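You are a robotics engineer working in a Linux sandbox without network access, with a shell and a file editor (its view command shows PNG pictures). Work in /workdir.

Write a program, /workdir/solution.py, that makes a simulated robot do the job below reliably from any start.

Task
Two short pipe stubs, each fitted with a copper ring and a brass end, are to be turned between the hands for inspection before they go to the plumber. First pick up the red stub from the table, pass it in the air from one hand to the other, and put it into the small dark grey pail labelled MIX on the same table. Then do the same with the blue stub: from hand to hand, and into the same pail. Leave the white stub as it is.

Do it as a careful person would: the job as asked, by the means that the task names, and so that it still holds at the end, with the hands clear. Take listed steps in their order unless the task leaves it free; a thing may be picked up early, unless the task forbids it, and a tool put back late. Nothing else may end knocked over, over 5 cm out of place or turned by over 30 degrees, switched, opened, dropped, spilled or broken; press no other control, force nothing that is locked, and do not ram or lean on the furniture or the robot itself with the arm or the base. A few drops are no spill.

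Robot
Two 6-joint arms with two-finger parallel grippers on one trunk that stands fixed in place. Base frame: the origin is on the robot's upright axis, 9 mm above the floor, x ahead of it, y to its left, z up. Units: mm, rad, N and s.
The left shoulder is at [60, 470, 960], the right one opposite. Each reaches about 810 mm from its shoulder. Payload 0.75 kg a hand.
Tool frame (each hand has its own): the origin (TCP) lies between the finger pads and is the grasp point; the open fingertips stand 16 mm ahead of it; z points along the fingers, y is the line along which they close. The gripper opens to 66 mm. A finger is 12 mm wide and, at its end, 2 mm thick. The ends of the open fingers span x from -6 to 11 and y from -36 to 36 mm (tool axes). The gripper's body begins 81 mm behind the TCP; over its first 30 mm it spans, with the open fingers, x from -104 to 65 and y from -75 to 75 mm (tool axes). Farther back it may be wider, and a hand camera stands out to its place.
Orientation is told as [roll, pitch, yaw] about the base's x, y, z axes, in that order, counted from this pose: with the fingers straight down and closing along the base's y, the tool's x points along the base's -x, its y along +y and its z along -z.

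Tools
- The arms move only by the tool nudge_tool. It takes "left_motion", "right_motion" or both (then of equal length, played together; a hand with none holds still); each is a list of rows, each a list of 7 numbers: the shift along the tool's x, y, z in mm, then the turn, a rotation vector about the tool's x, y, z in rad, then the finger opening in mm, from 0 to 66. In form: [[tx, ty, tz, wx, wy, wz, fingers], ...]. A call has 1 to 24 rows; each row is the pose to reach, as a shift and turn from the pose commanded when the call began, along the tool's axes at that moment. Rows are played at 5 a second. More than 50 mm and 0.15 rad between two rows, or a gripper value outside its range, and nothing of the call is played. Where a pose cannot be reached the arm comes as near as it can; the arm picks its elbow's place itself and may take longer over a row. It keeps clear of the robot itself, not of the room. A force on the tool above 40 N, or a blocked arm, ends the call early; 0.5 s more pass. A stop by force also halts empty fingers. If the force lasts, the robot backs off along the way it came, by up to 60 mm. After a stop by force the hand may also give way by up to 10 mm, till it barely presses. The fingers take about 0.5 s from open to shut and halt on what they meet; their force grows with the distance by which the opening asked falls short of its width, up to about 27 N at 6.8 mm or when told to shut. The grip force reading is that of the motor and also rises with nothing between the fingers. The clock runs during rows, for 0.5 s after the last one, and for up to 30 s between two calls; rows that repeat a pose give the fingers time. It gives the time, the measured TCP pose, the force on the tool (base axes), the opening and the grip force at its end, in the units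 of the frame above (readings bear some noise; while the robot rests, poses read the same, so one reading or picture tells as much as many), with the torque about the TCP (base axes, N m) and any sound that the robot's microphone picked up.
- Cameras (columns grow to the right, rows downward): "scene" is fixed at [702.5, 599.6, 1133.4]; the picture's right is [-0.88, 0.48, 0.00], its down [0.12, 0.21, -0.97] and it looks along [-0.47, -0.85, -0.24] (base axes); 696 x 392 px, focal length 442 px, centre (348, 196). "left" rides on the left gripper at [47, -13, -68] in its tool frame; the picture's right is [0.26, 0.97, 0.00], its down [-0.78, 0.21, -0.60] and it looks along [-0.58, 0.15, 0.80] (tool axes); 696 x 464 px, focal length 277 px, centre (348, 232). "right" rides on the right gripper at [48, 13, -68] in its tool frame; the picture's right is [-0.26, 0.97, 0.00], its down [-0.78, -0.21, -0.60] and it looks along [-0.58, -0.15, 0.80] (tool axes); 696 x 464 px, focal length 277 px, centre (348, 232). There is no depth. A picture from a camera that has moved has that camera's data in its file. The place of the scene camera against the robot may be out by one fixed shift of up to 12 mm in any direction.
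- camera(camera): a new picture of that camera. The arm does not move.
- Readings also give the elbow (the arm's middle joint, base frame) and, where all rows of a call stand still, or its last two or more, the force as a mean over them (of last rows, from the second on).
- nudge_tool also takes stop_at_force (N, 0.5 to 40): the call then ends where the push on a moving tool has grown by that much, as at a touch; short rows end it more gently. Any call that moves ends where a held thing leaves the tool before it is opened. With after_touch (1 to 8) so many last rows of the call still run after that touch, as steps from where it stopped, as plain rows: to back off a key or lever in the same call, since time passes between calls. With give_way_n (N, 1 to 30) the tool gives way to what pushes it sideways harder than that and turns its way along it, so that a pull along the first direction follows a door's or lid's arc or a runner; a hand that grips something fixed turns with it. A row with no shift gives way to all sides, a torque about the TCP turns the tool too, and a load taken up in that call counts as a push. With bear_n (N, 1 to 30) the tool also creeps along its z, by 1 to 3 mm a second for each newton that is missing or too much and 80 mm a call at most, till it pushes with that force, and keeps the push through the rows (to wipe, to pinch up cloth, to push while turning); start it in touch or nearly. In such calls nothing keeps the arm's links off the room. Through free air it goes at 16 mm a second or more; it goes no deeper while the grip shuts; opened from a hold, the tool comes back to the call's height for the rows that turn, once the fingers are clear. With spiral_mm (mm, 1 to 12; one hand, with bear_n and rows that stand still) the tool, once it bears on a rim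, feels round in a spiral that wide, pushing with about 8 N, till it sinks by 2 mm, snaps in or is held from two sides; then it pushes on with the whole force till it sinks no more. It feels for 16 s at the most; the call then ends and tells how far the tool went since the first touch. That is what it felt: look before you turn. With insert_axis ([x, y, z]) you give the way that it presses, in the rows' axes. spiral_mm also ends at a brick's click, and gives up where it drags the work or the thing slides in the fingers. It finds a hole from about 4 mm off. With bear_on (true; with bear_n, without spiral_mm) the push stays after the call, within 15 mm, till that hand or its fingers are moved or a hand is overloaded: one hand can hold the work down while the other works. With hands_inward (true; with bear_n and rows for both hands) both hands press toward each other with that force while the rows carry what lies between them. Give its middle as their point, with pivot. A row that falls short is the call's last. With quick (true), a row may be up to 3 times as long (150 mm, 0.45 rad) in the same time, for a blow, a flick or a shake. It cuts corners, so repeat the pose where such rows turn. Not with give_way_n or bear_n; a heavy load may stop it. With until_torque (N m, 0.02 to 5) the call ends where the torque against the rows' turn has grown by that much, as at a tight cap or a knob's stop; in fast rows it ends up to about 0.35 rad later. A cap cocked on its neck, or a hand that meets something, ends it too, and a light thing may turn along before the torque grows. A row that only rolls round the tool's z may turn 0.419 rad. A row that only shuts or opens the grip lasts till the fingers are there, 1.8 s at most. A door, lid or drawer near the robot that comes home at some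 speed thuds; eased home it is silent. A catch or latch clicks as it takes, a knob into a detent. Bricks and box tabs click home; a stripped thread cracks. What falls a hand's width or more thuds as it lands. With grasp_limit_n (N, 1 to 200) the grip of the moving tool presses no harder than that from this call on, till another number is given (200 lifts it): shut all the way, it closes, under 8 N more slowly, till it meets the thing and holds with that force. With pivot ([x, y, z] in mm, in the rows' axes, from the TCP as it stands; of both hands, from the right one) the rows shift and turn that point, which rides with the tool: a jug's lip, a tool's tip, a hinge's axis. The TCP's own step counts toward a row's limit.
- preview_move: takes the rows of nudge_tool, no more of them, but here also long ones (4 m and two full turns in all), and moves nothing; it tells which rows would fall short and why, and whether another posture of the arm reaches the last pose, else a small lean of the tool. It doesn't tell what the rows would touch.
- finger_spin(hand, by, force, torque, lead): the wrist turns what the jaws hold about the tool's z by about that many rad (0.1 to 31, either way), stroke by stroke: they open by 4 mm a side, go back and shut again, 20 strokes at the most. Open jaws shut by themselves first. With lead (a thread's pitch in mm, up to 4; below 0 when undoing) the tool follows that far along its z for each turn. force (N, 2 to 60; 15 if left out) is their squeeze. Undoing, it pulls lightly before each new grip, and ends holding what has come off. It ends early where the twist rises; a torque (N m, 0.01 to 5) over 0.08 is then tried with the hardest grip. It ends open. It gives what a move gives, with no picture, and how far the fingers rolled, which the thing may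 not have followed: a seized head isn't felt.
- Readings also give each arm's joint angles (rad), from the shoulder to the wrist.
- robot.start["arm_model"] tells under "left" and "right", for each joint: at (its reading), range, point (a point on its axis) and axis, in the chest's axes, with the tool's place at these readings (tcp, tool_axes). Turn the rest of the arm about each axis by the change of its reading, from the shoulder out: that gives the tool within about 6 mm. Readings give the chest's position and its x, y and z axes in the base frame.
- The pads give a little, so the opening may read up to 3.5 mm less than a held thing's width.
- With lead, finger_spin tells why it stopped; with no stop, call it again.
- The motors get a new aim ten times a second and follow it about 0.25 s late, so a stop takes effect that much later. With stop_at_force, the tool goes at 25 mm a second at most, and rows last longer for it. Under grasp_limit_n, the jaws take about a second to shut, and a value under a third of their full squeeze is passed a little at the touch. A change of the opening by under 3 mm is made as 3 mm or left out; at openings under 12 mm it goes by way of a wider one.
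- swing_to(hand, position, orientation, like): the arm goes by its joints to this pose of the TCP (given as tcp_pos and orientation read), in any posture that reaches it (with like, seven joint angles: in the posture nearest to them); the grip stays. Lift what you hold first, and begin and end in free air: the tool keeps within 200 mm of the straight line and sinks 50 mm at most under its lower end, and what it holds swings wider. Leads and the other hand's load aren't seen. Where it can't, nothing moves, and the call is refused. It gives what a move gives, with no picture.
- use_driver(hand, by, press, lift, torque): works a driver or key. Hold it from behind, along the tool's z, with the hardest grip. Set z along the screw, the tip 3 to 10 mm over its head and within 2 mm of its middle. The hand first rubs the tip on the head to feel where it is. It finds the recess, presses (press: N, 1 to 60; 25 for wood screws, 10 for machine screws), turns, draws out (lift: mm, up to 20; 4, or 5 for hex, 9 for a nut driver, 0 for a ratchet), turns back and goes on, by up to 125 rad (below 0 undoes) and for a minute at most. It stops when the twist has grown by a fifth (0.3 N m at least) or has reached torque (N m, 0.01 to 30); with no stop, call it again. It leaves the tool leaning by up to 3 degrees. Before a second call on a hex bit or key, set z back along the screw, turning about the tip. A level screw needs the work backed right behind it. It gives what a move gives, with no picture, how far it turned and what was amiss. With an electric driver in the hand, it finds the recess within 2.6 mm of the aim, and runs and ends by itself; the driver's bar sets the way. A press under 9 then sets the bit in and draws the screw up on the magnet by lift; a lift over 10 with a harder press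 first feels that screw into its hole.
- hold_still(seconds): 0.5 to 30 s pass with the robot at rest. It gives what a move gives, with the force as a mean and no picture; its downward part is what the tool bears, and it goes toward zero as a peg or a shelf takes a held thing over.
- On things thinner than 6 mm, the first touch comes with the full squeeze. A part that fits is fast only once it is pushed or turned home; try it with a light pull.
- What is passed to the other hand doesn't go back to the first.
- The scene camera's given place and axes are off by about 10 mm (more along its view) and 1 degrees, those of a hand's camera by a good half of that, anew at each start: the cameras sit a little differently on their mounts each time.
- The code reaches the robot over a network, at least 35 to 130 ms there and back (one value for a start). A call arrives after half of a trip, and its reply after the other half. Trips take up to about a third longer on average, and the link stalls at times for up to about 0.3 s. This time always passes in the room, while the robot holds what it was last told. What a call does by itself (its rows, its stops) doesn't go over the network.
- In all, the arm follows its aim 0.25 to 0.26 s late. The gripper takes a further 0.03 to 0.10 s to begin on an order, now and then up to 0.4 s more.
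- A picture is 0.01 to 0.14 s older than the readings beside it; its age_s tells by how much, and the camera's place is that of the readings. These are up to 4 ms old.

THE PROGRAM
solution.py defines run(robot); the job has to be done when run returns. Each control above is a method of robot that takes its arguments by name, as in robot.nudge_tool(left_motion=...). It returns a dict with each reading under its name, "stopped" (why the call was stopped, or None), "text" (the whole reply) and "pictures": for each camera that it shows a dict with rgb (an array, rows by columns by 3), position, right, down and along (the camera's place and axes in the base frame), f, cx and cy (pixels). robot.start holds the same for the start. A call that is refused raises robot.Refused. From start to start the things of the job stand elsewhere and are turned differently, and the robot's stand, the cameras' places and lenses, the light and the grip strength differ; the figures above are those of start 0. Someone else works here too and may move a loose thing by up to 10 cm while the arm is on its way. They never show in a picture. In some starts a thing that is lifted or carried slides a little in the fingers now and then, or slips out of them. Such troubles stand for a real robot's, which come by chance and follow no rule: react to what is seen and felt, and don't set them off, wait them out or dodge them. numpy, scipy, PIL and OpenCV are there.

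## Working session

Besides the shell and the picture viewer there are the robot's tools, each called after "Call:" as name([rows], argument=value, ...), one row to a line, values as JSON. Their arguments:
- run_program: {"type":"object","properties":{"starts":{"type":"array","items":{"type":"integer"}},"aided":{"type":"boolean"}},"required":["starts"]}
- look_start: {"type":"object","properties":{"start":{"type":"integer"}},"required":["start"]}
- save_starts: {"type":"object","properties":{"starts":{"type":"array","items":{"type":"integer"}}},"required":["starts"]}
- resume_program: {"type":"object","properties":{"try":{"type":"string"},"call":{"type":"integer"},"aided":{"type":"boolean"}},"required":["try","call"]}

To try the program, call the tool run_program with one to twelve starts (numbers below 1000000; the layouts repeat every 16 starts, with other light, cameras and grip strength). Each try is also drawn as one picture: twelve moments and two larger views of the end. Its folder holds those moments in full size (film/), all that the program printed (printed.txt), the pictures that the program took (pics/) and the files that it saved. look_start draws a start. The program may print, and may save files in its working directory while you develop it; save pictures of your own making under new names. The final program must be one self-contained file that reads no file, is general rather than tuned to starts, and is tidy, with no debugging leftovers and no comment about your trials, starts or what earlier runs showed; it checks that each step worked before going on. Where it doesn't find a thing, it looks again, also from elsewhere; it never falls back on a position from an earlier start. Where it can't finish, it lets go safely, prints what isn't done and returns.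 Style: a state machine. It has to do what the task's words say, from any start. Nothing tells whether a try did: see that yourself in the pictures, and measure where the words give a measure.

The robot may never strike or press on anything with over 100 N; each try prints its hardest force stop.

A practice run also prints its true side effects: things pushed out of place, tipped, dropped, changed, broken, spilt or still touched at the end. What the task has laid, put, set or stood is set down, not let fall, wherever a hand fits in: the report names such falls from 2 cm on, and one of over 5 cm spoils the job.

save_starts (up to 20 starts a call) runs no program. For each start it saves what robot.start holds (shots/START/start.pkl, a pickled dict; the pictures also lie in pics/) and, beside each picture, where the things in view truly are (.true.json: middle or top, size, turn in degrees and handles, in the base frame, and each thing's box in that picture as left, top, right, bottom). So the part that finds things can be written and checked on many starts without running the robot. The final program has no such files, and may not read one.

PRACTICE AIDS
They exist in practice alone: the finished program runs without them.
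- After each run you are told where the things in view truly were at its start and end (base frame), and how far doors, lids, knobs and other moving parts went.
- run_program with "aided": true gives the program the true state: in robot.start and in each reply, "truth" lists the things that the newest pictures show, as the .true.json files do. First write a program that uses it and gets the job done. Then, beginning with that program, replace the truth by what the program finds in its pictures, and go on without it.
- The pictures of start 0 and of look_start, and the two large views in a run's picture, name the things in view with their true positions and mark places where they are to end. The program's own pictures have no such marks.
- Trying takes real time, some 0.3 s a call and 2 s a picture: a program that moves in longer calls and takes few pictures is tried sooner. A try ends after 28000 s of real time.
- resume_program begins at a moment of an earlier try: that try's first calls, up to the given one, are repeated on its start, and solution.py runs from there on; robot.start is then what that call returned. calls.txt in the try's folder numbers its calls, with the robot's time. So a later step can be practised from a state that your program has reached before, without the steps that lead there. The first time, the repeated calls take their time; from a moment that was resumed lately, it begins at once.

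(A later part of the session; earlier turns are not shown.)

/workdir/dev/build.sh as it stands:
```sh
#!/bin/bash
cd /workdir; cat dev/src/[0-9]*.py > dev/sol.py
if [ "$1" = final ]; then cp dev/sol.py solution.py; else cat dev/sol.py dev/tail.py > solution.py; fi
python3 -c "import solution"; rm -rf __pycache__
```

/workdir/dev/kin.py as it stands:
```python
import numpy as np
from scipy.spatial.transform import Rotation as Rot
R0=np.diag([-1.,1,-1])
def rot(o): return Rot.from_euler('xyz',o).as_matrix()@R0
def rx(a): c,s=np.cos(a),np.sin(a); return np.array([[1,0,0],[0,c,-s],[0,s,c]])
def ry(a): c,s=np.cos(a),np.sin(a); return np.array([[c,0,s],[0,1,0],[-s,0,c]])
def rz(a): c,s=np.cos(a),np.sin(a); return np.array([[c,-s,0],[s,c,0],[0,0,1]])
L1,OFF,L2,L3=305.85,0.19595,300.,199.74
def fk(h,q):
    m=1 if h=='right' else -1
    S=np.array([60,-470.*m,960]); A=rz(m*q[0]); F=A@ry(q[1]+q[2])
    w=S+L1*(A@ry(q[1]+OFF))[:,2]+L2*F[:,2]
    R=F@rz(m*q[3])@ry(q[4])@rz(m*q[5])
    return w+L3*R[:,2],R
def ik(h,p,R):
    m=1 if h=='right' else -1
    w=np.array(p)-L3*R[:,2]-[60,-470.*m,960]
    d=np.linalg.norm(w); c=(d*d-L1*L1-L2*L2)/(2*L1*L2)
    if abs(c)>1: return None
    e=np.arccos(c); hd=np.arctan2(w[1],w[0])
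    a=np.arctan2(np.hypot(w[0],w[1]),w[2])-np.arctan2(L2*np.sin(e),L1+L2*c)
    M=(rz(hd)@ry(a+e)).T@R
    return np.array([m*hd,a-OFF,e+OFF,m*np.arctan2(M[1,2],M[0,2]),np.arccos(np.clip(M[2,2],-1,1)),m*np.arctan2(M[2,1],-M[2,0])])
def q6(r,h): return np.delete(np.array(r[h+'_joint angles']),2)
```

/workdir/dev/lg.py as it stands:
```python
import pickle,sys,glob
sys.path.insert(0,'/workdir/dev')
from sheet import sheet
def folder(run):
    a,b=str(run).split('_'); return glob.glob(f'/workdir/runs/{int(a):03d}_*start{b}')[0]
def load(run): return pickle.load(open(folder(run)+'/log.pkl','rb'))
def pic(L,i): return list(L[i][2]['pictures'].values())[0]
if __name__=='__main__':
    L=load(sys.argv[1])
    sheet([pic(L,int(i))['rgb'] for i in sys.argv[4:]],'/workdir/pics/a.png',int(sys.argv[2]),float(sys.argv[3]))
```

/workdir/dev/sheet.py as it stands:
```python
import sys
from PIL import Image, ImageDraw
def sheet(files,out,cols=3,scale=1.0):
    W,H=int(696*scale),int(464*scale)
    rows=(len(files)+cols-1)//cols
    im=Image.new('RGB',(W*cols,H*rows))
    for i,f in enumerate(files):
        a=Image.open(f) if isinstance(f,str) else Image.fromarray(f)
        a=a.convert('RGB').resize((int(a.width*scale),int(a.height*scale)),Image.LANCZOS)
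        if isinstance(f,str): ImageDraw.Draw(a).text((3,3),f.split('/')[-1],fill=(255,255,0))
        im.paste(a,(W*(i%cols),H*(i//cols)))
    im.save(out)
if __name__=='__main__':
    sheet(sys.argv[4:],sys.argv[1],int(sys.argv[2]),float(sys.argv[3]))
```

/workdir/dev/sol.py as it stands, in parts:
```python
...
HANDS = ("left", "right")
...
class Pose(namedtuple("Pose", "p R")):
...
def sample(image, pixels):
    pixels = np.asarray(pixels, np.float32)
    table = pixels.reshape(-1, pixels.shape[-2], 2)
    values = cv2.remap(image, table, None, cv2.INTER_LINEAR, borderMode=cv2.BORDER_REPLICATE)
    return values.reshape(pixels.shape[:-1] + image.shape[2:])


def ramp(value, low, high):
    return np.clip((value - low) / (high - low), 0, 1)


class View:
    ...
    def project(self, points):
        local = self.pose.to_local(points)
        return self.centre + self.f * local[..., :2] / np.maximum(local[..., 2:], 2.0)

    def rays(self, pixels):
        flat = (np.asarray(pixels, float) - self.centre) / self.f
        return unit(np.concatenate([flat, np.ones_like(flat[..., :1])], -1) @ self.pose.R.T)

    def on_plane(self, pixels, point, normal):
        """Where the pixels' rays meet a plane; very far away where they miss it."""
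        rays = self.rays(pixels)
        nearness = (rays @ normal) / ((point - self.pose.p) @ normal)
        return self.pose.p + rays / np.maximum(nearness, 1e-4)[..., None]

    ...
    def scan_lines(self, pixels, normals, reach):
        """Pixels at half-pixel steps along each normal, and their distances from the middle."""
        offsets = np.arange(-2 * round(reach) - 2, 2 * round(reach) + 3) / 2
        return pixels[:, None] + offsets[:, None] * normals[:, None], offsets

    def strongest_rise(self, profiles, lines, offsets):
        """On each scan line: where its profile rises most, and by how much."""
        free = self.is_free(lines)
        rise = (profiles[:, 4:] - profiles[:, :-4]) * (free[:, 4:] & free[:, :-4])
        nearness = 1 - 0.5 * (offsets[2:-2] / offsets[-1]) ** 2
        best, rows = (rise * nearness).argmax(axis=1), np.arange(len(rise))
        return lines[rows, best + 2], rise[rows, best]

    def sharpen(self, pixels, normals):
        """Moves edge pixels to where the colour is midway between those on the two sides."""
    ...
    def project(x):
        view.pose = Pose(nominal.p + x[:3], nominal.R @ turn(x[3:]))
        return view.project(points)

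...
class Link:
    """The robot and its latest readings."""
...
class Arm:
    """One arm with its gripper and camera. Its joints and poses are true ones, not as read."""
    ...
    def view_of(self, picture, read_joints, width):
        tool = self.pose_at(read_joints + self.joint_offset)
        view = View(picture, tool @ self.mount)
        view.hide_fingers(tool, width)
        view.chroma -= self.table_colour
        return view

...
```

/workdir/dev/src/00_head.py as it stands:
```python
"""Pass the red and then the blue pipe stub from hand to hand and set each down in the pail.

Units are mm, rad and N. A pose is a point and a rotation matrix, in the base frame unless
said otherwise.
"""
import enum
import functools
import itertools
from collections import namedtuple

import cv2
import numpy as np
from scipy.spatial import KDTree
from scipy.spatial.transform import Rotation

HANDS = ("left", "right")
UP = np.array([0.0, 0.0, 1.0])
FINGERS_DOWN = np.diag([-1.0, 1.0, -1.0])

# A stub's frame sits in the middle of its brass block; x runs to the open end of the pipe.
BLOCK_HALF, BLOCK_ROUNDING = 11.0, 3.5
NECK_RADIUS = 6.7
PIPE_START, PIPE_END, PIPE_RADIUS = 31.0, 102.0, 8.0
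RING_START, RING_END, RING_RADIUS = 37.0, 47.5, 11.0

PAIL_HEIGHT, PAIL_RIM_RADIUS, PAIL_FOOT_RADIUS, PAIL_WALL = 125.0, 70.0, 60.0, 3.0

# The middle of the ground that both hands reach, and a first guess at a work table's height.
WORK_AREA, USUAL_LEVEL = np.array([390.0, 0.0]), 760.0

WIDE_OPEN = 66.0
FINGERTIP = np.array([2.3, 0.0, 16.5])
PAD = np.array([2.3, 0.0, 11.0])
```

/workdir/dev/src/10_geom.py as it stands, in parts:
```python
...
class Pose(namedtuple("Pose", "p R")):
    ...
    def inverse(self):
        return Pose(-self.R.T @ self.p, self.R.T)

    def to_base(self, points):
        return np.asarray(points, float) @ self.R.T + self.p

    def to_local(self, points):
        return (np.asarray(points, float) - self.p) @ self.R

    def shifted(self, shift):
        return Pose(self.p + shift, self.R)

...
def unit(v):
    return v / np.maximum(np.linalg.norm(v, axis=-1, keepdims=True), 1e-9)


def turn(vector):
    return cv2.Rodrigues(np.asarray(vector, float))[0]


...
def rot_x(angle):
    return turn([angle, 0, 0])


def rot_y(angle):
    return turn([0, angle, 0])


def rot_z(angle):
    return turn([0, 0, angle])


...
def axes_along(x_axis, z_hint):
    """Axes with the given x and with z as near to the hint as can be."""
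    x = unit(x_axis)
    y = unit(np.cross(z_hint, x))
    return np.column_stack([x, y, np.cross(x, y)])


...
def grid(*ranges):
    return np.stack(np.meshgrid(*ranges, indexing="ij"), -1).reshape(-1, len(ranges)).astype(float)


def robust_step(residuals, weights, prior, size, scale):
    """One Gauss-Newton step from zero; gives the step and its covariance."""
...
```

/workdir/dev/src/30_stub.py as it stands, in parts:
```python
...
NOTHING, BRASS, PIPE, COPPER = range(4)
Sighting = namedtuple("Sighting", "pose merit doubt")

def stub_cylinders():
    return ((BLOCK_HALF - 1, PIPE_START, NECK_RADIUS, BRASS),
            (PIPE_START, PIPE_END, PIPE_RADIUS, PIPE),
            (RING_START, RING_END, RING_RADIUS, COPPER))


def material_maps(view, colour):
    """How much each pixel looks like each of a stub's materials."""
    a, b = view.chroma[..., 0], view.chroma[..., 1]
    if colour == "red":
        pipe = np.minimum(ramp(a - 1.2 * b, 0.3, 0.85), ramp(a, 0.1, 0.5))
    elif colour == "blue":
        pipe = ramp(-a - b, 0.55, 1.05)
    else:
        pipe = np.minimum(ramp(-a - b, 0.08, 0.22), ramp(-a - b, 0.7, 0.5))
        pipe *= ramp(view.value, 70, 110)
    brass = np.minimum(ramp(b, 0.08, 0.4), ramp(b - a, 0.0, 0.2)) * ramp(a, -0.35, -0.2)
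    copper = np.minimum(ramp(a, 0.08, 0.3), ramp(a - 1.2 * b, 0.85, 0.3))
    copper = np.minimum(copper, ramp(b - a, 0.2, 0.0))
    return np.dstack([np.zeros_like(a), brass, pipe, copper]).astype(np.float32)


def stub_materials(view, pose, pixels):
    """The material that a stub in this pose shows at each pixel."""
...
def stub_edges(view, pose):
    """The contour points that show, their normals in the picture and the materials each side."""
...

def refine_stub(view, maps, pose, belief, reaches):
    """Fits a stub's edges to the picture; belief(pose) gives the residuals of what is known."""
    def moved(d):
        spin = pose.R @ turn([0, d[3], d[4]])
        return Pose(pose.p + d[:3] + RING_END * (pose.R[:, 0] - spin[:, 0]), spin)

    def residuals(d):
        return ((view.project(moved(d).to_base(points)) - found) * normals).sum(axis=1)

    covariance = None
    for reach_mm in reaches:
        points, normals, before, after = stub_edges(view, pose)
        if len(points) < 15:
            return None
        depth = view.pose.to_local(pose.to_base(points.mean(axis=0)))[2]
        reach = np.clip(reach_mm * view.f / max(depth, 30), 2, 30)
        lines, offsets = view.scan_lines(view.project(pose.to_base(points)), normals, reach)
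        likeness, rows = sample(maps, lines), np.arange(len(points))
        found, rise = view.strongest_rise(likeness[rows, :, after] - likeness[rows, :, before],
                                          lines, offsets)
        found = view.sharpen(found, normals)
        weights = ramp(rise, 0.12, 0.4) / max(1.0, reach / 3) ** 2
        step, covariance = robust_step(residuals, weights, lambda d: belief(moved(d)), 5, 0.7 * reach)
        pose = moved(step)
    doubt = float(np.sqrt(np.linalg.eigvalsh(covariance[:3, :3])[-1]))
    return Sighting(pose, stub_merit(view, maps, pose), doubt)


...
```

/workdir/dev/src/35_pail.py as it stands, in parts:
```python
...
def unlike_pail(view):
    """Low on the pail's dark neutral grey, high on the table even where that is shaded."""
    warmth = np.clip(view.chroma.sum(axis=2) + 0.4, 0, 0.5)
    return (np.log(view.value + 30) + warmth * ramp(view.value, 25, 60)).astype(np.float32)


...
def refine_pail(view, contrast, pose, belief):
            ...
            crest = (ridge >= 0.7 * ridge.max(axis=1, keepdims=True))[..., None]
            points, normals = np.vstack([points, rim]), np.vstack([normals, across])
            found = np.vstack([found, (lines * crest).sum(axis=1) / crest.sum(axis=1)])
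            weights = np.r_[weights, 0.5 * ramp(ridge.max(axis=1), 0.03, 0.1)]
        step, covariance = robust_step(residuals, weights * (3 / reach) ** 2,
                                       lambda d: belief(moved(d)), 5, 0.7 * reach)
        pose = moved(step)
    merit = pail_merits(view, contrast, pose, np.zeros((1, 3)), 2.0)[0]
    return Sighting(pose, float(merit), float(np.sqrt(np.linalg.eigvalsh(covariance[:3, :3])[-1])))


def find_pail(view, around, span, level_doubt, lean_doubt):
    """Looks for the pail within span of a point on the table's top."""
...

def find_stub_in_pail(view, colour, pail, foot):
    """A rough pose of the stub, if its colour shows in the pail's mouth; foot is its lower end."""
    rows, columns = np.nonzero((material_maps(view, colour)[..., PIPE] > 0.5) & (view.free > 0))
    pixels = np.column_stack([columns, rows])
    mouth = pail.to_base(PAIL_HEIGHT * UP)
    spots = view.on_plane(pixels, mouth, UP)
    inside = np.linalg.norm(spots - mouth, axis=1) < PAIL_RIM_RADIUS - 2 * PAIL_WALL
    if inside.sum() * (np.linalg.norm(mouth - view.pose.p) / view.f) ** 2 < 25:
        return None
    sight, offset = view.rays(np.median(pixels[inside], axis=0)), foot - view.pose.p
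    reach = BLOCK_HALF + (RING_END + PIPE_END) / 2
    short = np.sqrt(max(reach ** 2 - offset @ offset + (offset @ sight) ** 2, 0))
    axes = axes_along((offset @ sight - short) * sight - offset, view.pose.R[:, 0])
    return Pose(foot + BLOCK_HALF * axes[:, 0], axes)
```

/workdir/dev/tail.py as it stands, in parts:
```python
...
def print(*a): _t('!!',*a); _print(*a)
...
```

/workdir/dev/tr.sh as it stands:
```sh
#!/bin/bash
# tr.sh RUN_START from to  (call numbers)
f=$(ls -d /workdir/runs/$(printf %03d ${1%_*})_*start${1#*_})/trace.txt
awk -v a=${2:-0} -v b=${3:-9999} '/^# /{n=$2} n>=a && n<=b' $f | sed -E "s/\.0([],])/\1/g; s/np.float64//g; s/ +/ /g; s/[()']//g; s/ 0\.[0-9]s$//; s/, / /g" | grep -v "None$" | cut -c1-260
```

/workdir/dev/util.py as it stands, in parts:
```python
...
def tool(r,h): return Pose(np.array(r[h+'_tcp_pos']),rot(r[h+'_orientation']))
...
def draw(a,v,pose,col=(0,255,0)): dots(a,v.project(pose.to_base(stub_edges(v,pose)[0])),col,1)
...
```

View /workdir/pics/a.png

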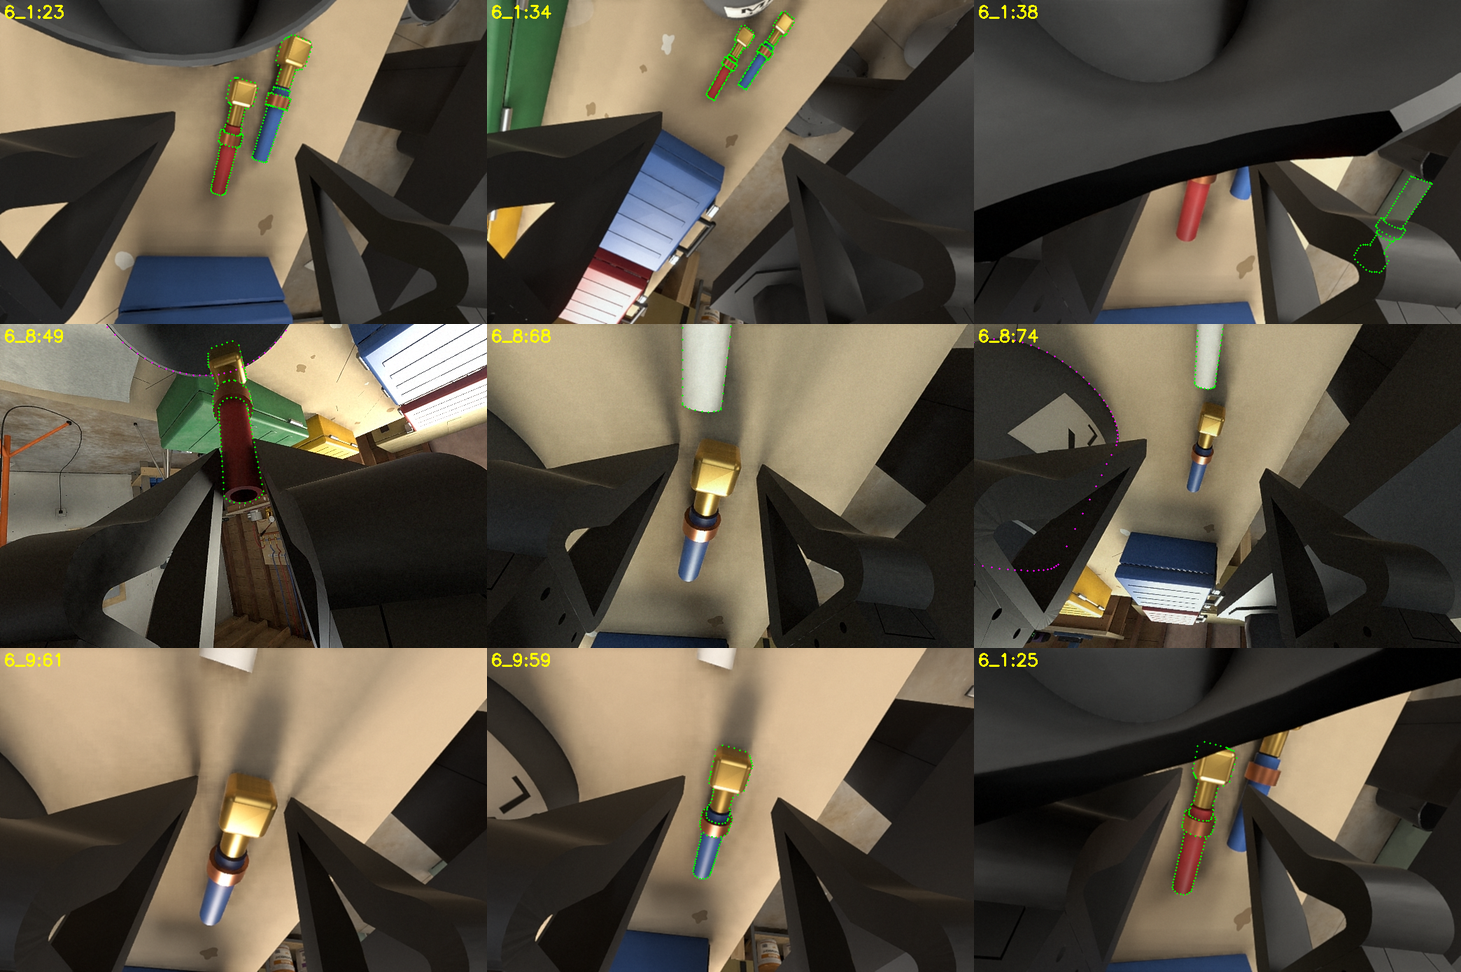

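```bash
cd /workdir; f(){ dev/tr.sh $@ | grep -v "find_lying\|plan_pick"; }; f 6_4 26 32; echo; f 6_4 58 111 | awk '/plan_placing/{p=1} /find_stub_in/{print;p=0} p'; echo; f 6_2 80 111 | awk '/plan_placing/{p=1} /find_stub_in/{print;p=0} p' | head -24; python3 - <<'E'
import sys; sys.path.insert(0,'dev')
from lg import *
L=load('6_4'); print(L[28][2]['text'][:300]); print([k for k in L[28][2]])
E
```

```text
# 26 cam left [pipe [390 73 766] 118 2 mixi [514 -14 819] -85 0 pipe [298 64 766] -50 2 pipe [349 -66 766] -85 2]
 find_pail [508.7 -8. 888.2] m0.81 d4.8
 find_held_stub [394.3 71.8 768.9] ax [ 46. -88.8 -1.1] m0.88 d0.3 pad [ 0. -0.1 0.6] -> [-0.6 -0. 0.4] pitch -0 -> 1
# 27 left 2 t 54.2 F [0.6 -2.3 8.1] w 21.1 65.9 
# 28 left 7 t 56.4 F [5.9 -6.8 0.4] w 0.0 65.9 stopped in row 6 left hand: the held thing left the tool; the commanded pose is now the measured one 
!! PICK: the left hand didnt get through: stopped in row 6 left hand: the held thing left the tool; the commanded pose is now the measured one
== RECOVER
# 29 left 2 t 57.6 F [-3.6 5 -1] w 31.9 65.9 
# 30 left 5 t 59.1 F [-1.8 2.7 -8.9] w 31.9 65.9 
 slide_to [362.5 101.4 896.4] err [-4.8 0.3 -2.1] [0.4 0.3 0.3]
== LOCATE
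# 31 left 21 t 63.9 F [1.2 -1.7 -7.1] w 65.9 65.9 
# 32 cam left [pipe [390 77 766] 120 2 mixi [514 -14 819] -85 0 pipe [298 64 766] -50 2 pipe [349 -66 766] -85 2]
 find_pail [511.1 -11.2 889.4] m0.98 d1.2
== PICK

 plan_placing 3.7 [16.9 17.  4.9] [-9.8 -9.9 99. ] [78.9 84.1 96.9 -0.1 83.1 0. ]
# 64 right 24 t 118.5 F [-14.4 -13.1 -4.5] w 65.9 16.0 
# 65 right 1 t 119.3 F [-14.2 -14.6 -3.8] w 65.9 16.0 
# 66 cam right [pipe [502 -23 969] 47 96 mixi [514 -14 819] -85 0 pipe [298 64 766] -50 2 pipe [349 -66 766] -85 2]
 find_held_stub [505.1 -23.2 973.4] ax [-18.4 -18.9 96.4] m0.90 d0.4 pad [82.7 -0.1 -0.4] -> [85.1 -1.3 0.7] pitch 69 -> 69
 find_pail [515.8 -15.3 889.5] m0.96 d1.7
== SET_DOWN
# 67 right 3 t 120.7 F [-14.9 -13.6 -4.7] w 65.9 16.0 
 slide_to [ 496.3 -35.3 1023.5] err [0.7 0.9 0.1] [0.1 0.  0.2]
# 68 right 17 t 124.7 F [-17.9 -18.2 -0.7] w 65.9 16.0 
 slide_to [520.4 -10.9 871.6] err [1.4 1.9 1. ] [ 0.  -0.4 0.2]
# 69 right 2 t 126.6 F [-13.1 -13.3 -2.4] w 65.9 31.9 
# 70 right 5 t 128.2 F [0.5 1.3 -9.2] w 65.9 31.9 
 slide_to [518.7 -12.3 902.6] err [-1.2 -1.6 -7.4] [0.1 1.  0. ]
# 71 right 7 t 130.1 F [16.3 17.7 1.5] w 65.9 31.9 
 slide_to [ 496.3 -35.3 1023.5] err [-1.9 -0.5 -1.9] [-0.1 0.3 0.1]
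== CONFIRM
# 72 right 14 t 133.9 F [10.5 6.9 2.4] w 65.9 65.9 
# 73 left 21 t 138.7 F [-13.2 15.3 -5.2] w 65.9 65.9 
# 74 cam left [pipe [529 2 816] -101 90 mixi [514 -14 819] -85 0 pipe [298 64 766] -50 2 pipe [349 -66 766] -85 2]
 find_pail [513.7 -11. 889.3] m0.98 d0.6
 find_stub_in_pail [532.8 1.8 776.8] [ 0.9 1.  100. ]
 plan_placing 4.8 [17.  16.9 4.9] [-9.9 -9.8 99. ] [78.  84.  97.4 0.6 82.1 -0.4] 1.1s
# 100 right 14 t 185.4 F [-15.2 -13.3 -3.8] w 65.9 16.0 
# 101 cam right [pipe [529 2 816] -101 90 mixi [514 -14 819] -85 0 pipe [508 -25 973] 45 83 pipe [349 -66 766] -85 2]
 find_held_stub [511.2 -25.1 975.9] ax [-18.6 -18.4 96.5] m0.86 d0.4 pad [82.4 -0.3 -0.3] -> [84.2 -1.7 -1.1] pitch 69 -> 68
 find_pail [517.1 -15.7 888.7] m0.88 d2.2
== SET_DOWN
# 102 right 3 t 186.8 F [17.1 15 3.5] w 65.9 16.0 
 slide_to [ 497.5 -35.5 1022.5] err [ 0.5 1.3 -1.7] [-0.3 -0.1 -0.1]
# 103 right 16 t 190.6 F [-17.2 -17.4 -0.2] w 65.9 15.8 
# 104 right 3 t 191.7 F [-5.3 -3.1 4.3] w 65.9 15.8 
 slide_to [521.8 -11.4 870.8] err [-1.3 1.  0.2] [-0.3 -0.  -0.2]
# 105 right 2 t 193.5 F [-12.6 -13.3 -3] w 65.9 31.7 
# 106 right 5 t 195.1 F [0.4 0.9 -9.2] w 65.9 31.7 
 slide_to [517.5 -13.4 901. ] err [ 2.6 -1.7 -5.2] [0.1 0.5 0.3]
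# 107 right 7 t 197.0 F [17.7 16.2 2.1] w 65.9 31.7 
 slide_to [ 497.5 -35.5 1022.5] err [ 0.1 -1.7 -1.6] [0.3 0.2 0.2]
== CONFIRM
# 108 right 14 t 200.4 F [12 6.8 3.6] w 65.9 65.7 
# 109 left 17 t 204.3 F [-14.9 17.8 -7.9] w 65.9 65.7 
# 110 cam left [pipe [564 51 816] -91 90 mixi [537 10 819] -82 0 pipe [519 0 809] 40 90 pipe [349 -66 766] -85 2]
 find_pail [535.6 11.4 887.2] m0.76 d0.5
 find_stub_in_pail [530.  -0.5 775.9] [-37.6 -15.9 91.3]

 plan_placing 1.2 [ 3.5 19.7 3. ] [ 0. 0. 100.] [ 70.9 83.1 92.6 21.4 108.2 -63.8]
# 87 right 19 t 174.1 F [-19.3 -16.7 -7] w 65.9 16.0 
# 88 cam right [pipe [517 -68 822] -174 90 mixi [496 -71 824] 179 0 pipe [476 -62 980] 34 86 pipe [396 -111 772] -84 2]
 find_held_stub [481.7 -55.8 986.7] ax [-9. -8.1 99.3] m0.94 d0.4 pad [83.9 0.2 1.5] -> [85.1 0.1 -1. ] pitch 69 -> 68
 find_pail [501.8 -65.2 896.6] m1.00 d1.5
== SET_DOWN
# 89 right 3 t 175.6 F [19.5 16.1 7.2] w 65.9 16.0 
 slide_to [ 480.1 -69.9 1033.3] err [ 3.5 -1.1 0.5] [ 0.2 -0.2 -0. ]
# 90 right 17 t 179.6 F [-15.7 -11.2 10.9] w 65.9 16.0 
!! SET_DOWN: the right hand didnt get through: it is held up
== RECOVER
== CARRY
# 91 cam right [pipe [517 -69 822] 2 89 mixi [496 -71 824] 179 0 pipe [498 -47 842] -100 99 pipe [396 -111 772] -84 2]
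 find_held_stub [504.1 -41.2 849.6] ax [-0.4 10.3 99.5] m0.96 d0.3 pad [85.1 0.1 -1. ] -> [83. 0.4 1.6] pitch 68 -> 61
 plan_placing 1.1 [-8.1 8.8 4.9] [10.3 9.4 99. ] [ 67.3 83.3 92.8 29.8 111.6 -66.9]
# 92 right 8 t 182.8 F [20.7 17.4 2.1] w 65.9 16.0 
# 93 cam right [pipe [516 -72 822] -130 90 mixi [496 -71 824] 179 0 pipe [474 -80 956] -128 96 pipe [396 -111 772] -84 2]
 find_held_stub [480.7 -74.3 962. ] ax [ 4.1 4.3 99.8] m0.94 d0.3 pad [83. 0.4 1.6] -> [84.2 0.3 0. ] pitch 61 -> 60
 find_pail [502.2 -65.2 896. ] m1.00 d0.7
== SET_DOWN
# 94 right 4 t 184.5 F [-0.6 0.1 -10.7] w 65.9 16.0 
 slide_to [ 479.8 -71.8 1033. ] err [-0.3 0.3 -8.1] [-0.6 0.7 0.5]
# 95 right 16 t 188.2 F [-22.3 -17.6 0.1] w 65.9 16.0 
# 96 right 3 t 189.4 F [-11.3 -8.1 2.5] w 65.9 16.0 
time_s: 56.4
left_tcp_pos: [366.2, 112.9, 823.5]
left_orientation: [0.095, 0.049, -1.011]
left_ft_force: [5.9, -6.8, 0.4]
left_moment: [0.38, 0.19, 0.02]
left_width: 0.0
left_grasp_force: 22.9
left_joint angles: [0.904, 0.6, 0.0, 1.499, -0.112, 1.084, -0.054]
left_elbow: [195.0, 298.0, 1174.0]
right
['stopped', 'text', 'time_s', 'left_tcp_pos', 'left_orientation', 'left_ft_force', 'left_moment', 'left_width', 'left_grasp_force', 'left_joint angles', 'left_elbow', 'right_tcp_pos', 'right_orientation', 'right_ft_force', 'right_moment', 'right_width', 'right_grasp_force', 'right_joint angles', 'right_elbow', "left joints allow a turn about the tool's z of", 'chest position', 'chest axes', 'stopped in row 6 (left hand)', 'truth', 'pictures']
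```

```bash
cd /workdir; for s in 3 4 5 6 7 9; do echo == $s; dev/tr.sh 6_$s | grep "plan_pick\|!!" | head -5; grep -c "find_held_stub (None" runs/006_start$s/trace.txt; done; dev/tr.sh 6_3 56 66 | grep "cam\|!!"; cat > dev/bench.py <<'E'
"""views of logged runs with the truth beside them"""
from util import *
def runviews(run):
    L=load(run); E=pickle.load(open(folder(run)+'/ev.pkl','rb'))
    class RB: start=L[0][2]
    link=Link(RB); arms={h:Arm(link,h) for h in HANDS}
    for h,a in arms.items(): m,a.joint_offset,a.table_colour=E['arms'][h]; a.mount=Pose(*m)
    for i,(n,k,rep) in enumerate(L):
        if 'left_tcp_pos' in rep: link.readings=rep
        if n=='camera' and k['camera']!='scene':
            a=arms[k['camera']]; c=rep['pictures'][a.name]; v=a.view_of(c,a.read_joints,a.width); v.raw=c['rgb']
            yield i,a,v,rep.get('truth'),[e for e in E['ev'] if e[0]==i],E
E
cd dev; python3 - <<'E'
from bench import *
np.set_printoptions(precision=2)
for run,idx,row,c0,c1 in (('6_8',68,330,268,318),('6_9',61,360,285,335)):
    for i,a,v,T,ev,E in runviews(run):
        if i==idx:
            print(-v.chroma[row,c0:c1:2].sum(1)); print(v.chroma[row,c0:c1:2,1]); print(v.value[row,c0:c1:2].round())
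E
```

```text
== 3
 plan_pick [ 0.  0.  -8.3] [ 0. 0. -100.]  46
 plan_pick [-1.8 0.  -6.6] [-25.9 0.  -96.6]  46
!! PICK: the blue stub is no longer where it was
 plan_pick [-1.8 0.  -6.6] [-25.9 0.  -96.6]  46
2
== 4
 plan_pick [ 0.  0.7 -4.8] [ 0.  13.9 -99. ]  46
!! PICK: the left hand didnt get through: stopped in row 6 left hand: the held thing left the tool; the commanded pose is now the measured one
 plan_pick [ 1.8 0.  -6.8] [ 25.9 0.  -96.6]  46
 plan_pick [ 1.8 0.  -6.8] [ 25.9 0.  -96.6]  34
 plan_pick [ 0.  0.  -7.8] [ 0. 0. -100.] flip 46
0
== 5
 plan_pick [ 0.  0.  -8.3] [ 0. 0. -100.]  46
 plan_pick [ 0.  0.  -7.8] [ 0. 0. -100.]  46
0
== 6
 plan_pick [ 0.  0.  -8.3] [ 0. 0. -100.]  46
 plan_pick [ 0.  0.  -7.8] [ 0. 0. -100.] flip 46
0
== 7
 plan_pick [ 2.  0.  -7.3] [ 25.9 0.  -96.6]  46
 plan_pick [ 0.  0.  -7.8] [ 0. 0. -100.]  46
1
== 9
 plan_pick [39.6 0.  -4.6] [-50.  0.  -86.6] flip 46
 plan_pick [ 0.  0.  -7.8] [ 0. 0. -100.]  46
!! PICK: the blue stub is no longer where it was
 plan_pick [ 0.  0.  -7.8] [ 0. 0. -100.]  46
!! PICK: the blue stub is no longer where it was
8
# 56 cam left [pipe [527 -84 827] 17 90 mixi [506 -86 829] 17 0 pipe [364 45 776] -84 2 pipe [398 -103 776] -84 2]
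# 58 cam left [pipe [527 -84 827] 17 90 mixi [506 -86 829] 17 0 pipe [364 45 776] -84 2 pipe [398 -103 776] -84 2]
# 60 cam left [pipe [527 -84 827] 17 90 mixi [506 -86 829] 17 0 pipe [364 45 776] -84 2 pipe [398 -103 776] -84 2]
!! PICK: the blue stub is no longer where it was
# 64 cam left [pipe [527 -84 827] 17 90 mixi [506 -86 829] 17 0 pipe [364 45 776] -84 2 pipe [398 -103 776] -84 2]
# 66 cam left [pipe [527 -84 827] 17 90 mixi [506 -86 829] 17 0 pipe [364 45 776] -84 2 pipe [398 -103 776] -84 2]
[-0.08 -0.08 -0.06 -0.07  0.05  0.45  0.8   0.97  0.98  0.97  0.88  0.77  0.59  0.48  0.44  0.42  0.47  0.56  0.71  0.89  0.94  0.65  0.13 -0.1  -0.1 ]
[ 0.05  0.05  0.03  0.03 -0.05 -0.3  -0.49 -0.57 -0.6  -0.59 -0.55 -0.49 -0.39 -0.33 -0.29 -0.28 -0.31 -0.36 -0.44 -0.55 -0.58 -0.44 -0.11  0.05  0.05]
[128. 126. 122. 119. 109.  81.  95. 104. 116. 127. 136. 145. 161. 186. 205. 209. 196. 174. 154. 140. 127. 109. 117. 126. 125.]
[-0.08 -0.05  0.16  0.6   0.87  0.93  0.93  0.87  0.76  0.62  0.5   0.43  0.39  0.39  0.42  0.49  0.6   0.75  0.86  0.89  0.66  0.17 -0.04 -0.07 -0.06]
[ 0.04  0.01 -0.13 -0.41 -0.54 -0.56 -0.57 -0.54 -0.48 -0.4  -0.33 -0.28 -0.26 -0.26 -0.28 -0.32 -0.39 -0.47 -0.53 -0.56 -0.46 -0.15  0.02  0.04  0.04]
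[133. 128. 109.  92. 106. 118. 130. 141. 153. 168. 189. 212. 225. 226. 216. 194. 170. 153. 143. 131. 114. 132. 153. 155. 158.]
```

```bash
cd /workdir/dev; python3 - <<'E'
p='src/30_stub.py'; s=open(p).read()
s=s.replace('''        pipe = ramp(-a - b, 0.55, 1.05)
''','''        pipe = ramp(-a - b, 0.55, 0.92)
''')
s=s.replace('''    brass = np.minimum(ramp(b, 0.08''','''    if colour != "white":
        glare = ramp(-b, 0.05, 0.15) * ramp(view.value, 100, 130)
        enclosed = cv2.morphologyEx(pipe, cv2.MORPH_CLOSE, np.ones((33, 33), np.uint8))
        pipe = np.maximum(pipe, np.minimum(glare, enclosed))
    brass = np.minimum(ramp(b, 0.08''')
s=s[:s.index('def refine_stub(')]+'''class StubSearch:
    """Fits the stub of one colour to a view. Spill is how much that colour beside it counts against."""

    def __init__(self, view, colour, spill=1.0):
        self.view, self.spill = view, spill
        self.maps = material_maps(view, colour)
        self.mask = (self.maps[..., PIPE] > 0.5).astype(np.uint8) & view.free

    def patches(self, point, normal):
        """The two ends of each pipe-sized patch of the pipe's colour, laid on a plane."""
        count, labels, stats, _ = cv2.connectedComponentsWithStats(self.mask, connectivity=4)
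        for label in range(1, count):
            if stats[label, cv2.CC_STAT_AREA] < 30:
                continue
            rows, columns = np.nonzero(labels == label)
            spots = self.view.on_plane(np.column_stack([columns, rows]), point, normal)
            middle = spots.mean(axis=0)
            axes = np.linalg.eigh(np.cov(spots.T))[1]
            low, high = np.percentile((spots - middle) @ axes, [0.5, 99.5], axis=0)
            if 18 < high[2] - low[2] < 130 and 6 < high[1] - low[1] < 50:
                yield middle + low[2] * axes[:, 2], middle + high[2] * axes[:, 2]

    def merit(self, pose):
        """From 0 to 1: how well the picture's colours agree with a stub in this pose."""
        view = self.view
        box = pose.to_base(grid([-BLOCK_HALF, PIPE_END + 7], [-13, 13], [-13, 13]))
        if view.pose.to_local(box)[:, 2].max() < 20:
            return 0.0
        region = np.zeros_like(view.free)
        cv2.fillConvexPoly(region, cv2.convexHull(view.project(box).astype(np.int32)), 1)
        rows, columns = np.nonzero(region & view.free)
        stride = len(rows) // 2500 + 1
        rows, columns = rows[::stride], columns[::stride]
        shown = stub_materials(view, pose, np.column_stack([columns, rows]))
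        likeness, lit = self.maps[rows, columns], view.value[rows, columns] > 60
        coloured, on_pipe = likeness[:, PIPE] > 0.4, shown == PIPE
        if on_pipe.sum() < 20:
            return 0.0
        overlap = (coloured & on_pipe).sum() / (on_pipe.sum() + self.spill * (coloured & ~on_pipe).sum())
        metal = ((shown == BRASS) | (shown == COPPER)) & lit
        metal_found = (likeness[metal, shown[metal]] > 0.25).sum()
        return float(overlap * min(1.0, 0.2 + 1.6 * (metal_found + 4) / (metal.sum() + 10)))

    def refine(self, pose, belief, reaches):
        """Fits the stub's edges; belief(pose) gives the residuals of what is known beforehand."""
        def moved(d):
            spin = pose.R @ turn([0, d[3], d[4]])
            return Pose(pose.p + d[:3] + RING_END * (pose.R[:, 0] - spin[:, 0]), spin)

        def residuals(d):
            return ((view.project(moved(d).to_base(points)) - found) * normals).sum(axis=1)

        view, covariance = self.view, None
        for reach_mm in reaches:
            points, normals, before, after = stub_edges(view, pose)
            if len(points) < 15:
                return None
            depth = view.pose.to_local(pose.to_base(points.mean(axis=0)))[2]
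            reach = np.clip(reach_mm * view.f / max(depth, 30), 2, 30)
            lines, offsets = view.scan_lines(view.project(pose.to_base(points)), normals, reach)
            likeness, rows = sample(self.maps, lines), np.arange(len(points))
            found, rise = view.strongest_rise(likeness[rows, :, after] - likeness[rows, :, before],
                                              lines, offsets)
            found = view.sharpen(found, normals)
            weights = ramp(rise, 0.12, 0.4) / max(1.0, reach / 3) ** 2
            step, covariance = robust_step(residuals, weights, lambda d: belief(moved(d)), 5, 0.7 * reach)
            pose = moved(step)
        return Sighting(pose, self.merit(pose), place_doubt(covariance))

    def best(self, guesses, belief):
        fits = [self.refine(pose, belief, (7, 6, 4, 3, 2))
                for pose in sorted(guesses, key=self.merit)[-4:]]
        best = max(filter(None, fits), key=lambda fit: fit.merit, default=None)
        best = best and self.refine(best.pose, belief, (2, 1.5, 1, 1))
        return best if best and best.merit > 0.58 else None


def guesses_from(near, far):
    """Poses of a lying stub whose coloured patch runs from near the ring to far."""
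    axes = axes_along(far - near, UP)
    return [Pose(far - (PIPE_END + 2) * axes[:, 0], axes), Pose(near - RING_END * axes[:, 0], axes)]


def find_lying_stub(view, colour, level, level_doubt, expected=None):
    """Looks for a stub anywhere on the table, whose top is at about this level."""
    search = StubSearch(view, colour)
    guesses = [expected] if expected else []
    for a, b in search.patches((level + 9) * UP, UP):
        if 100 < a[0] < 900 and abs(a[1]) < 600:
            guesses += guesses_from(a, b) + guesses_from(b, a)

    def belief(pose):
        return np.array([(pose.p[2] - level - BLOCK_HALF) / level_doubt,
                         (pose.R[2, 0] + 0.03) / 0.06])

    return search.best(guesses, belief)


def pinched(held):
    """A stub's pose in the tool's frame once the fingers have pushed it into their mid-plane."""
    return Pose(held.p * [1, 0, 1], axes_along(held.R[:, 0] * [1, 0, 1], held.R[:, 2] * [1, 0, 1]))


def find_held_stub(view, colour, tool, held, tool_doubt):
    """Looks for a stub that was last known at held in the tool's frame and may have slid since."""
    search = StubSearch(view, colour, spill=0.3)
    coloured = np.array([(RING_END + PIPE_END) / 2, 0, 0])
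    sights = [unit((a + b) / 2 - view.pose.p)
              for a, b in search.patches((tool @ held).to_base(coloured), view.pose.R[:, 2])]
    guesses = []
    for angle in np.radians(np.arange(-96, 97, 8)):
        swung = tool @ Pose(PAD - rot_y(angle) @ PAD, rot_y(angle)) @ held
        guesses += [swung.shifted(slide * swung.R[:, 0]) for slide in (0, -10, 10)]
        offset = swung.to_base(coloured) - view.pose.p
        shifts = [(offset @ sight) * sight - offset for sight in sights]
        guesses += [swung.shifted(s) for s in shifts if np.linalg.norm(s) < 6 + 3 * tool_doubt]

    def belief(pose):
        now = tool.inverse() @ pose
        gripped = now.to_base(now.to_local(PAD) * [1, 0, 0])
        return np.r_[(gripped - PAD) / np.hypot([5, 1, 5], tool_doubt),
                     (now.to_local(PAD) - held.to_local(PAD))[0] / 20,
                     (now.R[:, 0] - held.R[:, 0]) / [0.5, 0.05, 0.5]]

    return search.best(guesses, belief)


'''
s=s.replace('''def stub_cylinders():''','''def place_doubt(covariance):
    return float(np.sqrt(np.linalg.eigvalsh(covariance[:3, :3])[-1]))


def stub_cylinders():''')
open(p,'w').write(s)
p='src/35_pail.py'; s=open(p).read()
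s=s.replace('''float(np.sqrt(np.linalg.eigvalsh(covariance[:3, :3])[-1])))''','place_doubt(covariance))')
s=s.replace('''    warmth = np.clip(view.chroma.sum(axis=2) + 0.4, 0, 0.5)
    return (np.log(view.value + 30) + warmth * ramp(view.value, 25, 60)).astype(np.float32)''','''    warmth = view.chroma.sum(axis=2) + 0.4
    tint = np.abs(view.chroma + np.float32([0.15, 0.25])).sum(axis=2) - 0.2
    coloured = np.clip(np.maximum(warmth, tint), 0, 0.5) * ramp(view.value, 25, 60)
    return (np.log(view.value + 30) + coloured).astype(np.float32)''')
s=s[:s.index('def find_stub_in_pail')]+'''def find_stub_in_pail(view, colour, pail, foot):
    """The stub's pose, if its colour shows in the pail's mouth; foot is where it should stand."""
    search = StubSearch(view, colour)
    pixels = np.column_stack(np.nonzero(search.mask)[::-1])
    mouth = pail.to_base(PAIL_HEIGHT * UP)
    inside = np.linalg.norm(view.on_plane(pixels, mouth, UP) - mouth, axis=1) < PAIL_RIM_RADIUS - 7
    if inside.sum() * (np.linalg.norm(mouth - view.pose.p) / view.f) ** 2 < 25:
        return None
    sight = view.rays(np.median(pixels[inside], axis=0))

    def rising_from(spot):
        offset, reach = spot - view.pose.p, BLOCK_HALF + (RING_END + PIPE_END) / 2
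        short = np.sqrt(max(reach ** 2 - offset @ offset + (offset @ sight) ** 2, 0))
        axes = axes_along((offset @ sight - short) * sight - offset, view.pose.R[:, 0])
        return Pose(spot + BLOCK_HALF * axes[:, 0], axes)

    def belief(pose):
        return (pose.p - foot - (BLOCK_HALF + 2) * UP) / [20, 20, 2]

    spots = foot + grid(range(-48, 49, 12), range(-48, 49, 12), [0])
    seen = search.best([rising_from(spot) for spot in spots], belief)
    return seen.pose if seen and seen.doubt < 8 else rising_from(foot)


'''
open(p,'w').write(s)
p='src/10_geom.py'; s=open(p).read()
s=s.replace('''    return turn([angle, 0, 0])''','''    c, s = math.cos(angle), math.sin(angle)
    return np.array([[1, 0, 0], [0, c, -s], [0, s, c]])''').replace('''    return turn([0, angle, 0])''','''    c, s = math.cos(angle), math.sin(angle)
    return np.array([[c, 0, s], [0, 1, 0], [-s, 0, c]])''').replace('''    return turn([0, 0, angle])''','''    c, s = math.cos(angle), math.sin(angle)
    return np.array([[c, -s, 0], [s, c, 0], [0, 0, 1]])''')
open(p,'w').write(s)
p='src/00_head.py'; s=open(p).read()
s=s.replace('import itertools','import itertools\nimport math')
open(p,'w').write(s)
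E
bash build.sh; cat > t10.py <<'E'
from bench import *
def tp(t): return np.array(t['centre'])
for run in sys.argv[1:]:
    out=[]; g=None
    for i,a,v,T,ev,E in runviews(run):
        st=[t for t in T if 'stub' in t['name']]; pl=[t for t in T if 'pail' in t['name']]
        if i==20 :
            f=find_pail(v,np.r_[tp(pl[0])[:2],E['level']],50,3,.02); g=f.pose.to_base([0,0,62.5])-tp(pl[0])
        if g is None and i>20: g=np.zeros(3)
        for e in ev:
            if e[1]!='pail' and e[4]:
                f=find_held_stub(v,e[1],Pose(*e[4][0]),Pose(*e[4][1]),e[4][2])
                out.append('%d%s%s:'%(i,a.name[0],e[1][0])+('%.2f/%.0f'%(f.merit,min(np.linalg.norm(f.pose.to_base([45.5,0,0])-g-tp(t)) for t in st)) if f else 'NONE'))
    print(run,' '.join(out))
E
python3 t10.py 5_0 6_2 6_3 6_4 6_5 6_6 6_7 6_8 6_9
```

```text
5_0 29lr:0.93/6 32lr:0.90/6 34lr:0.80/10 36rr:0.95/9 38rr:0.93/9 40rr:0.95/8 48rr:0.95/8 50rr:0.96/7 68lb:NONE 78lb:0.97/7 81lb:0.95/7 84lb:0.84/7 86rb:0.82/11 88rb:0.84/9 92rb:0.86/8 99rb:0.66/9 101rb:0.90/10 103rb:0.94/7 105rb:0.89/8
6_2 27lr:0.95/10 30lr:0.96/9 33lr:0.94/13 35rr:0.96/16 37rr:0.97/15 39rr:0.96/13 47rr:0.98/11 50rr:0.91/14 66lb:0.94/11 69lb:0.96/10 72lb:0.87/12 74rb:0.89/17 76rb:0.93/15 79rb:0.93/11 86rb:0.94/12 88rb:0.95/9 91rb:0.97/9 93rb:0.94/10
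6_3 26lr:0.94/12 29lr:0.96/11 31lr:0.95/9 33rr:0.94/8 35rr:0.91/7 38rr:0.93/12 44rr:0.95/11 46rr:0.93/8 60lb:0.93/10 70lb:0.95/10 73lb:0.93/10 75lb:0.91/9 77rb:0.86/9 79rb:0.90/8 81rb:0.90/7 87rb:0.88/8 89rb:0.95/7
6_4 26lr:0.95/8 43lr:0.88/8 46lr:0.90/8 48lr:0.84/6 50rr:0.96/5 52rr:0.96/4 56rr:0.96/5 63rr:0.98/6 66rr:0.94/10 76lb:0.88/8 78lb:0.85/7 80lb:0.91/7 83lb:0.90/7 85lb:0.94/6 87rb:0.86/6 89rb:0.90/5 93rb:0.90/6 99rb:0.92/7 101rb:0.91/12
6_5 27lr:0.92/10 30lr:0.94/9 33lr:0.91/9 35rr:0.96/10 37rr:0.96/9 41rr:0.95/8 48rr:0.96/9 50rr:0.97/8 68lb:0.86/12 71lb:0.94/10 73lb:0.90/8 75rb:0.86/10 77rb:0.90/10 79rb:0.89/9 86rb:0.92/9 89rb:0.85/8
6_6 27lr:0.94/10 30lr:0.94/9 32lr:0.93/11 34rr:0.95/10 36rr:0.94/9 40rr:0.94/8 48rr:0.95/8 50rr:0.97/6 61lb:0.93/12 63lb:0.93/12 67lb:0.95/11 70lb:0.97/11 72lb:0.96/10 74rb:0.90/9 76rb:0.92/9 79rb:0.93/9 86rb:0.96/8 88rb:0.95/8
6_7 26lr:0.89/7 29lr:0.94/7 31lr:0.86/6 33rr:0.97/7 35rr:0.96/6 39rr:0.96/6 47rr:0.97/7 50rr:0.93/7 66lb:0.90/7 69lb:0.91/6 71lb:0.89/5 73rb:0.88/6 75rb:0.89/6 79rb:0.90/6 87rb:0.91/6 89rb:0.83/14
6_8 27lr:0.97/6 30lr:0.98/5 33lr:0.93/6 35rr:0.95/7 37rr:0.97/5 41rr:0.97/4 47rr:0.97/4 49rr:0.95/6 50rr:0.96/5 52rr:0.97/4 68lb:0.73/6 74lb:0.82/5
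6_9 26lr:0.98/8 29lr:0.98/7 32lr:0.98/7 34rr:0.95/7 36rr:0.96/7 38rr:0.96/7 44rr:0.95/6 46rr:0.93/10 59lb:0.90/9 61lb:0.68/8 69lb:0.89/9 73lb:0.63/8 81lb:0.90/9 83lb:0.69/8 91lb:0.88/9 99lb:0.89/8 107lb:0.91/8 110lb:0.70/8 118lb:0.88/8 126lb:0.88/9 128lb:0.68/8
```

```bash
cd /workdir/dev; cat > maps.py <<'E'
from bench import *
out=[]
for arg in sys.argv[1:]:
    run,idx=arg.split(':')
    for i,a,v,T,ev,E in runviews(run):
        if i==int(idx):
            e=[e for e in ev if e[1]!='pail' and e[4]][0]
            f=find_held_stub(v,e[1],Pose(*e[4][0]),Pose(*e[4][1]),e[4][2]); pose=f.pose if f else Pose(*e[4][0])@Pose(*e[4][1])
            m=(material_maps(v,e[1])[...,[3,1,2]]*255).astype(np.uint8).copy(); m[v.free==0]//=3; r=v.raw.copy(); draw(r,v,pose); draw(m,v,pose,(255,255,255))
            c=v.project(pose.to_base([45,0,0])).astype(int); x=np.clip(c[0]-90,0,516); y=np.clip(c[1]-130,0,204)
            out.append(np.vstack([r[y:y+260,x:x+180],m[y:y+260,x:x+180]]))
cv2.imwrite('/workdir/pics/a.png',cv2.resize(np.hstack(out)[...,::-1],None,fx=1.5,fy=1.5))
E
python3 maps.py 6_9:61 6_9:73 5_0:99 6_7:89 5_0:86
```

```text
(no output)
```

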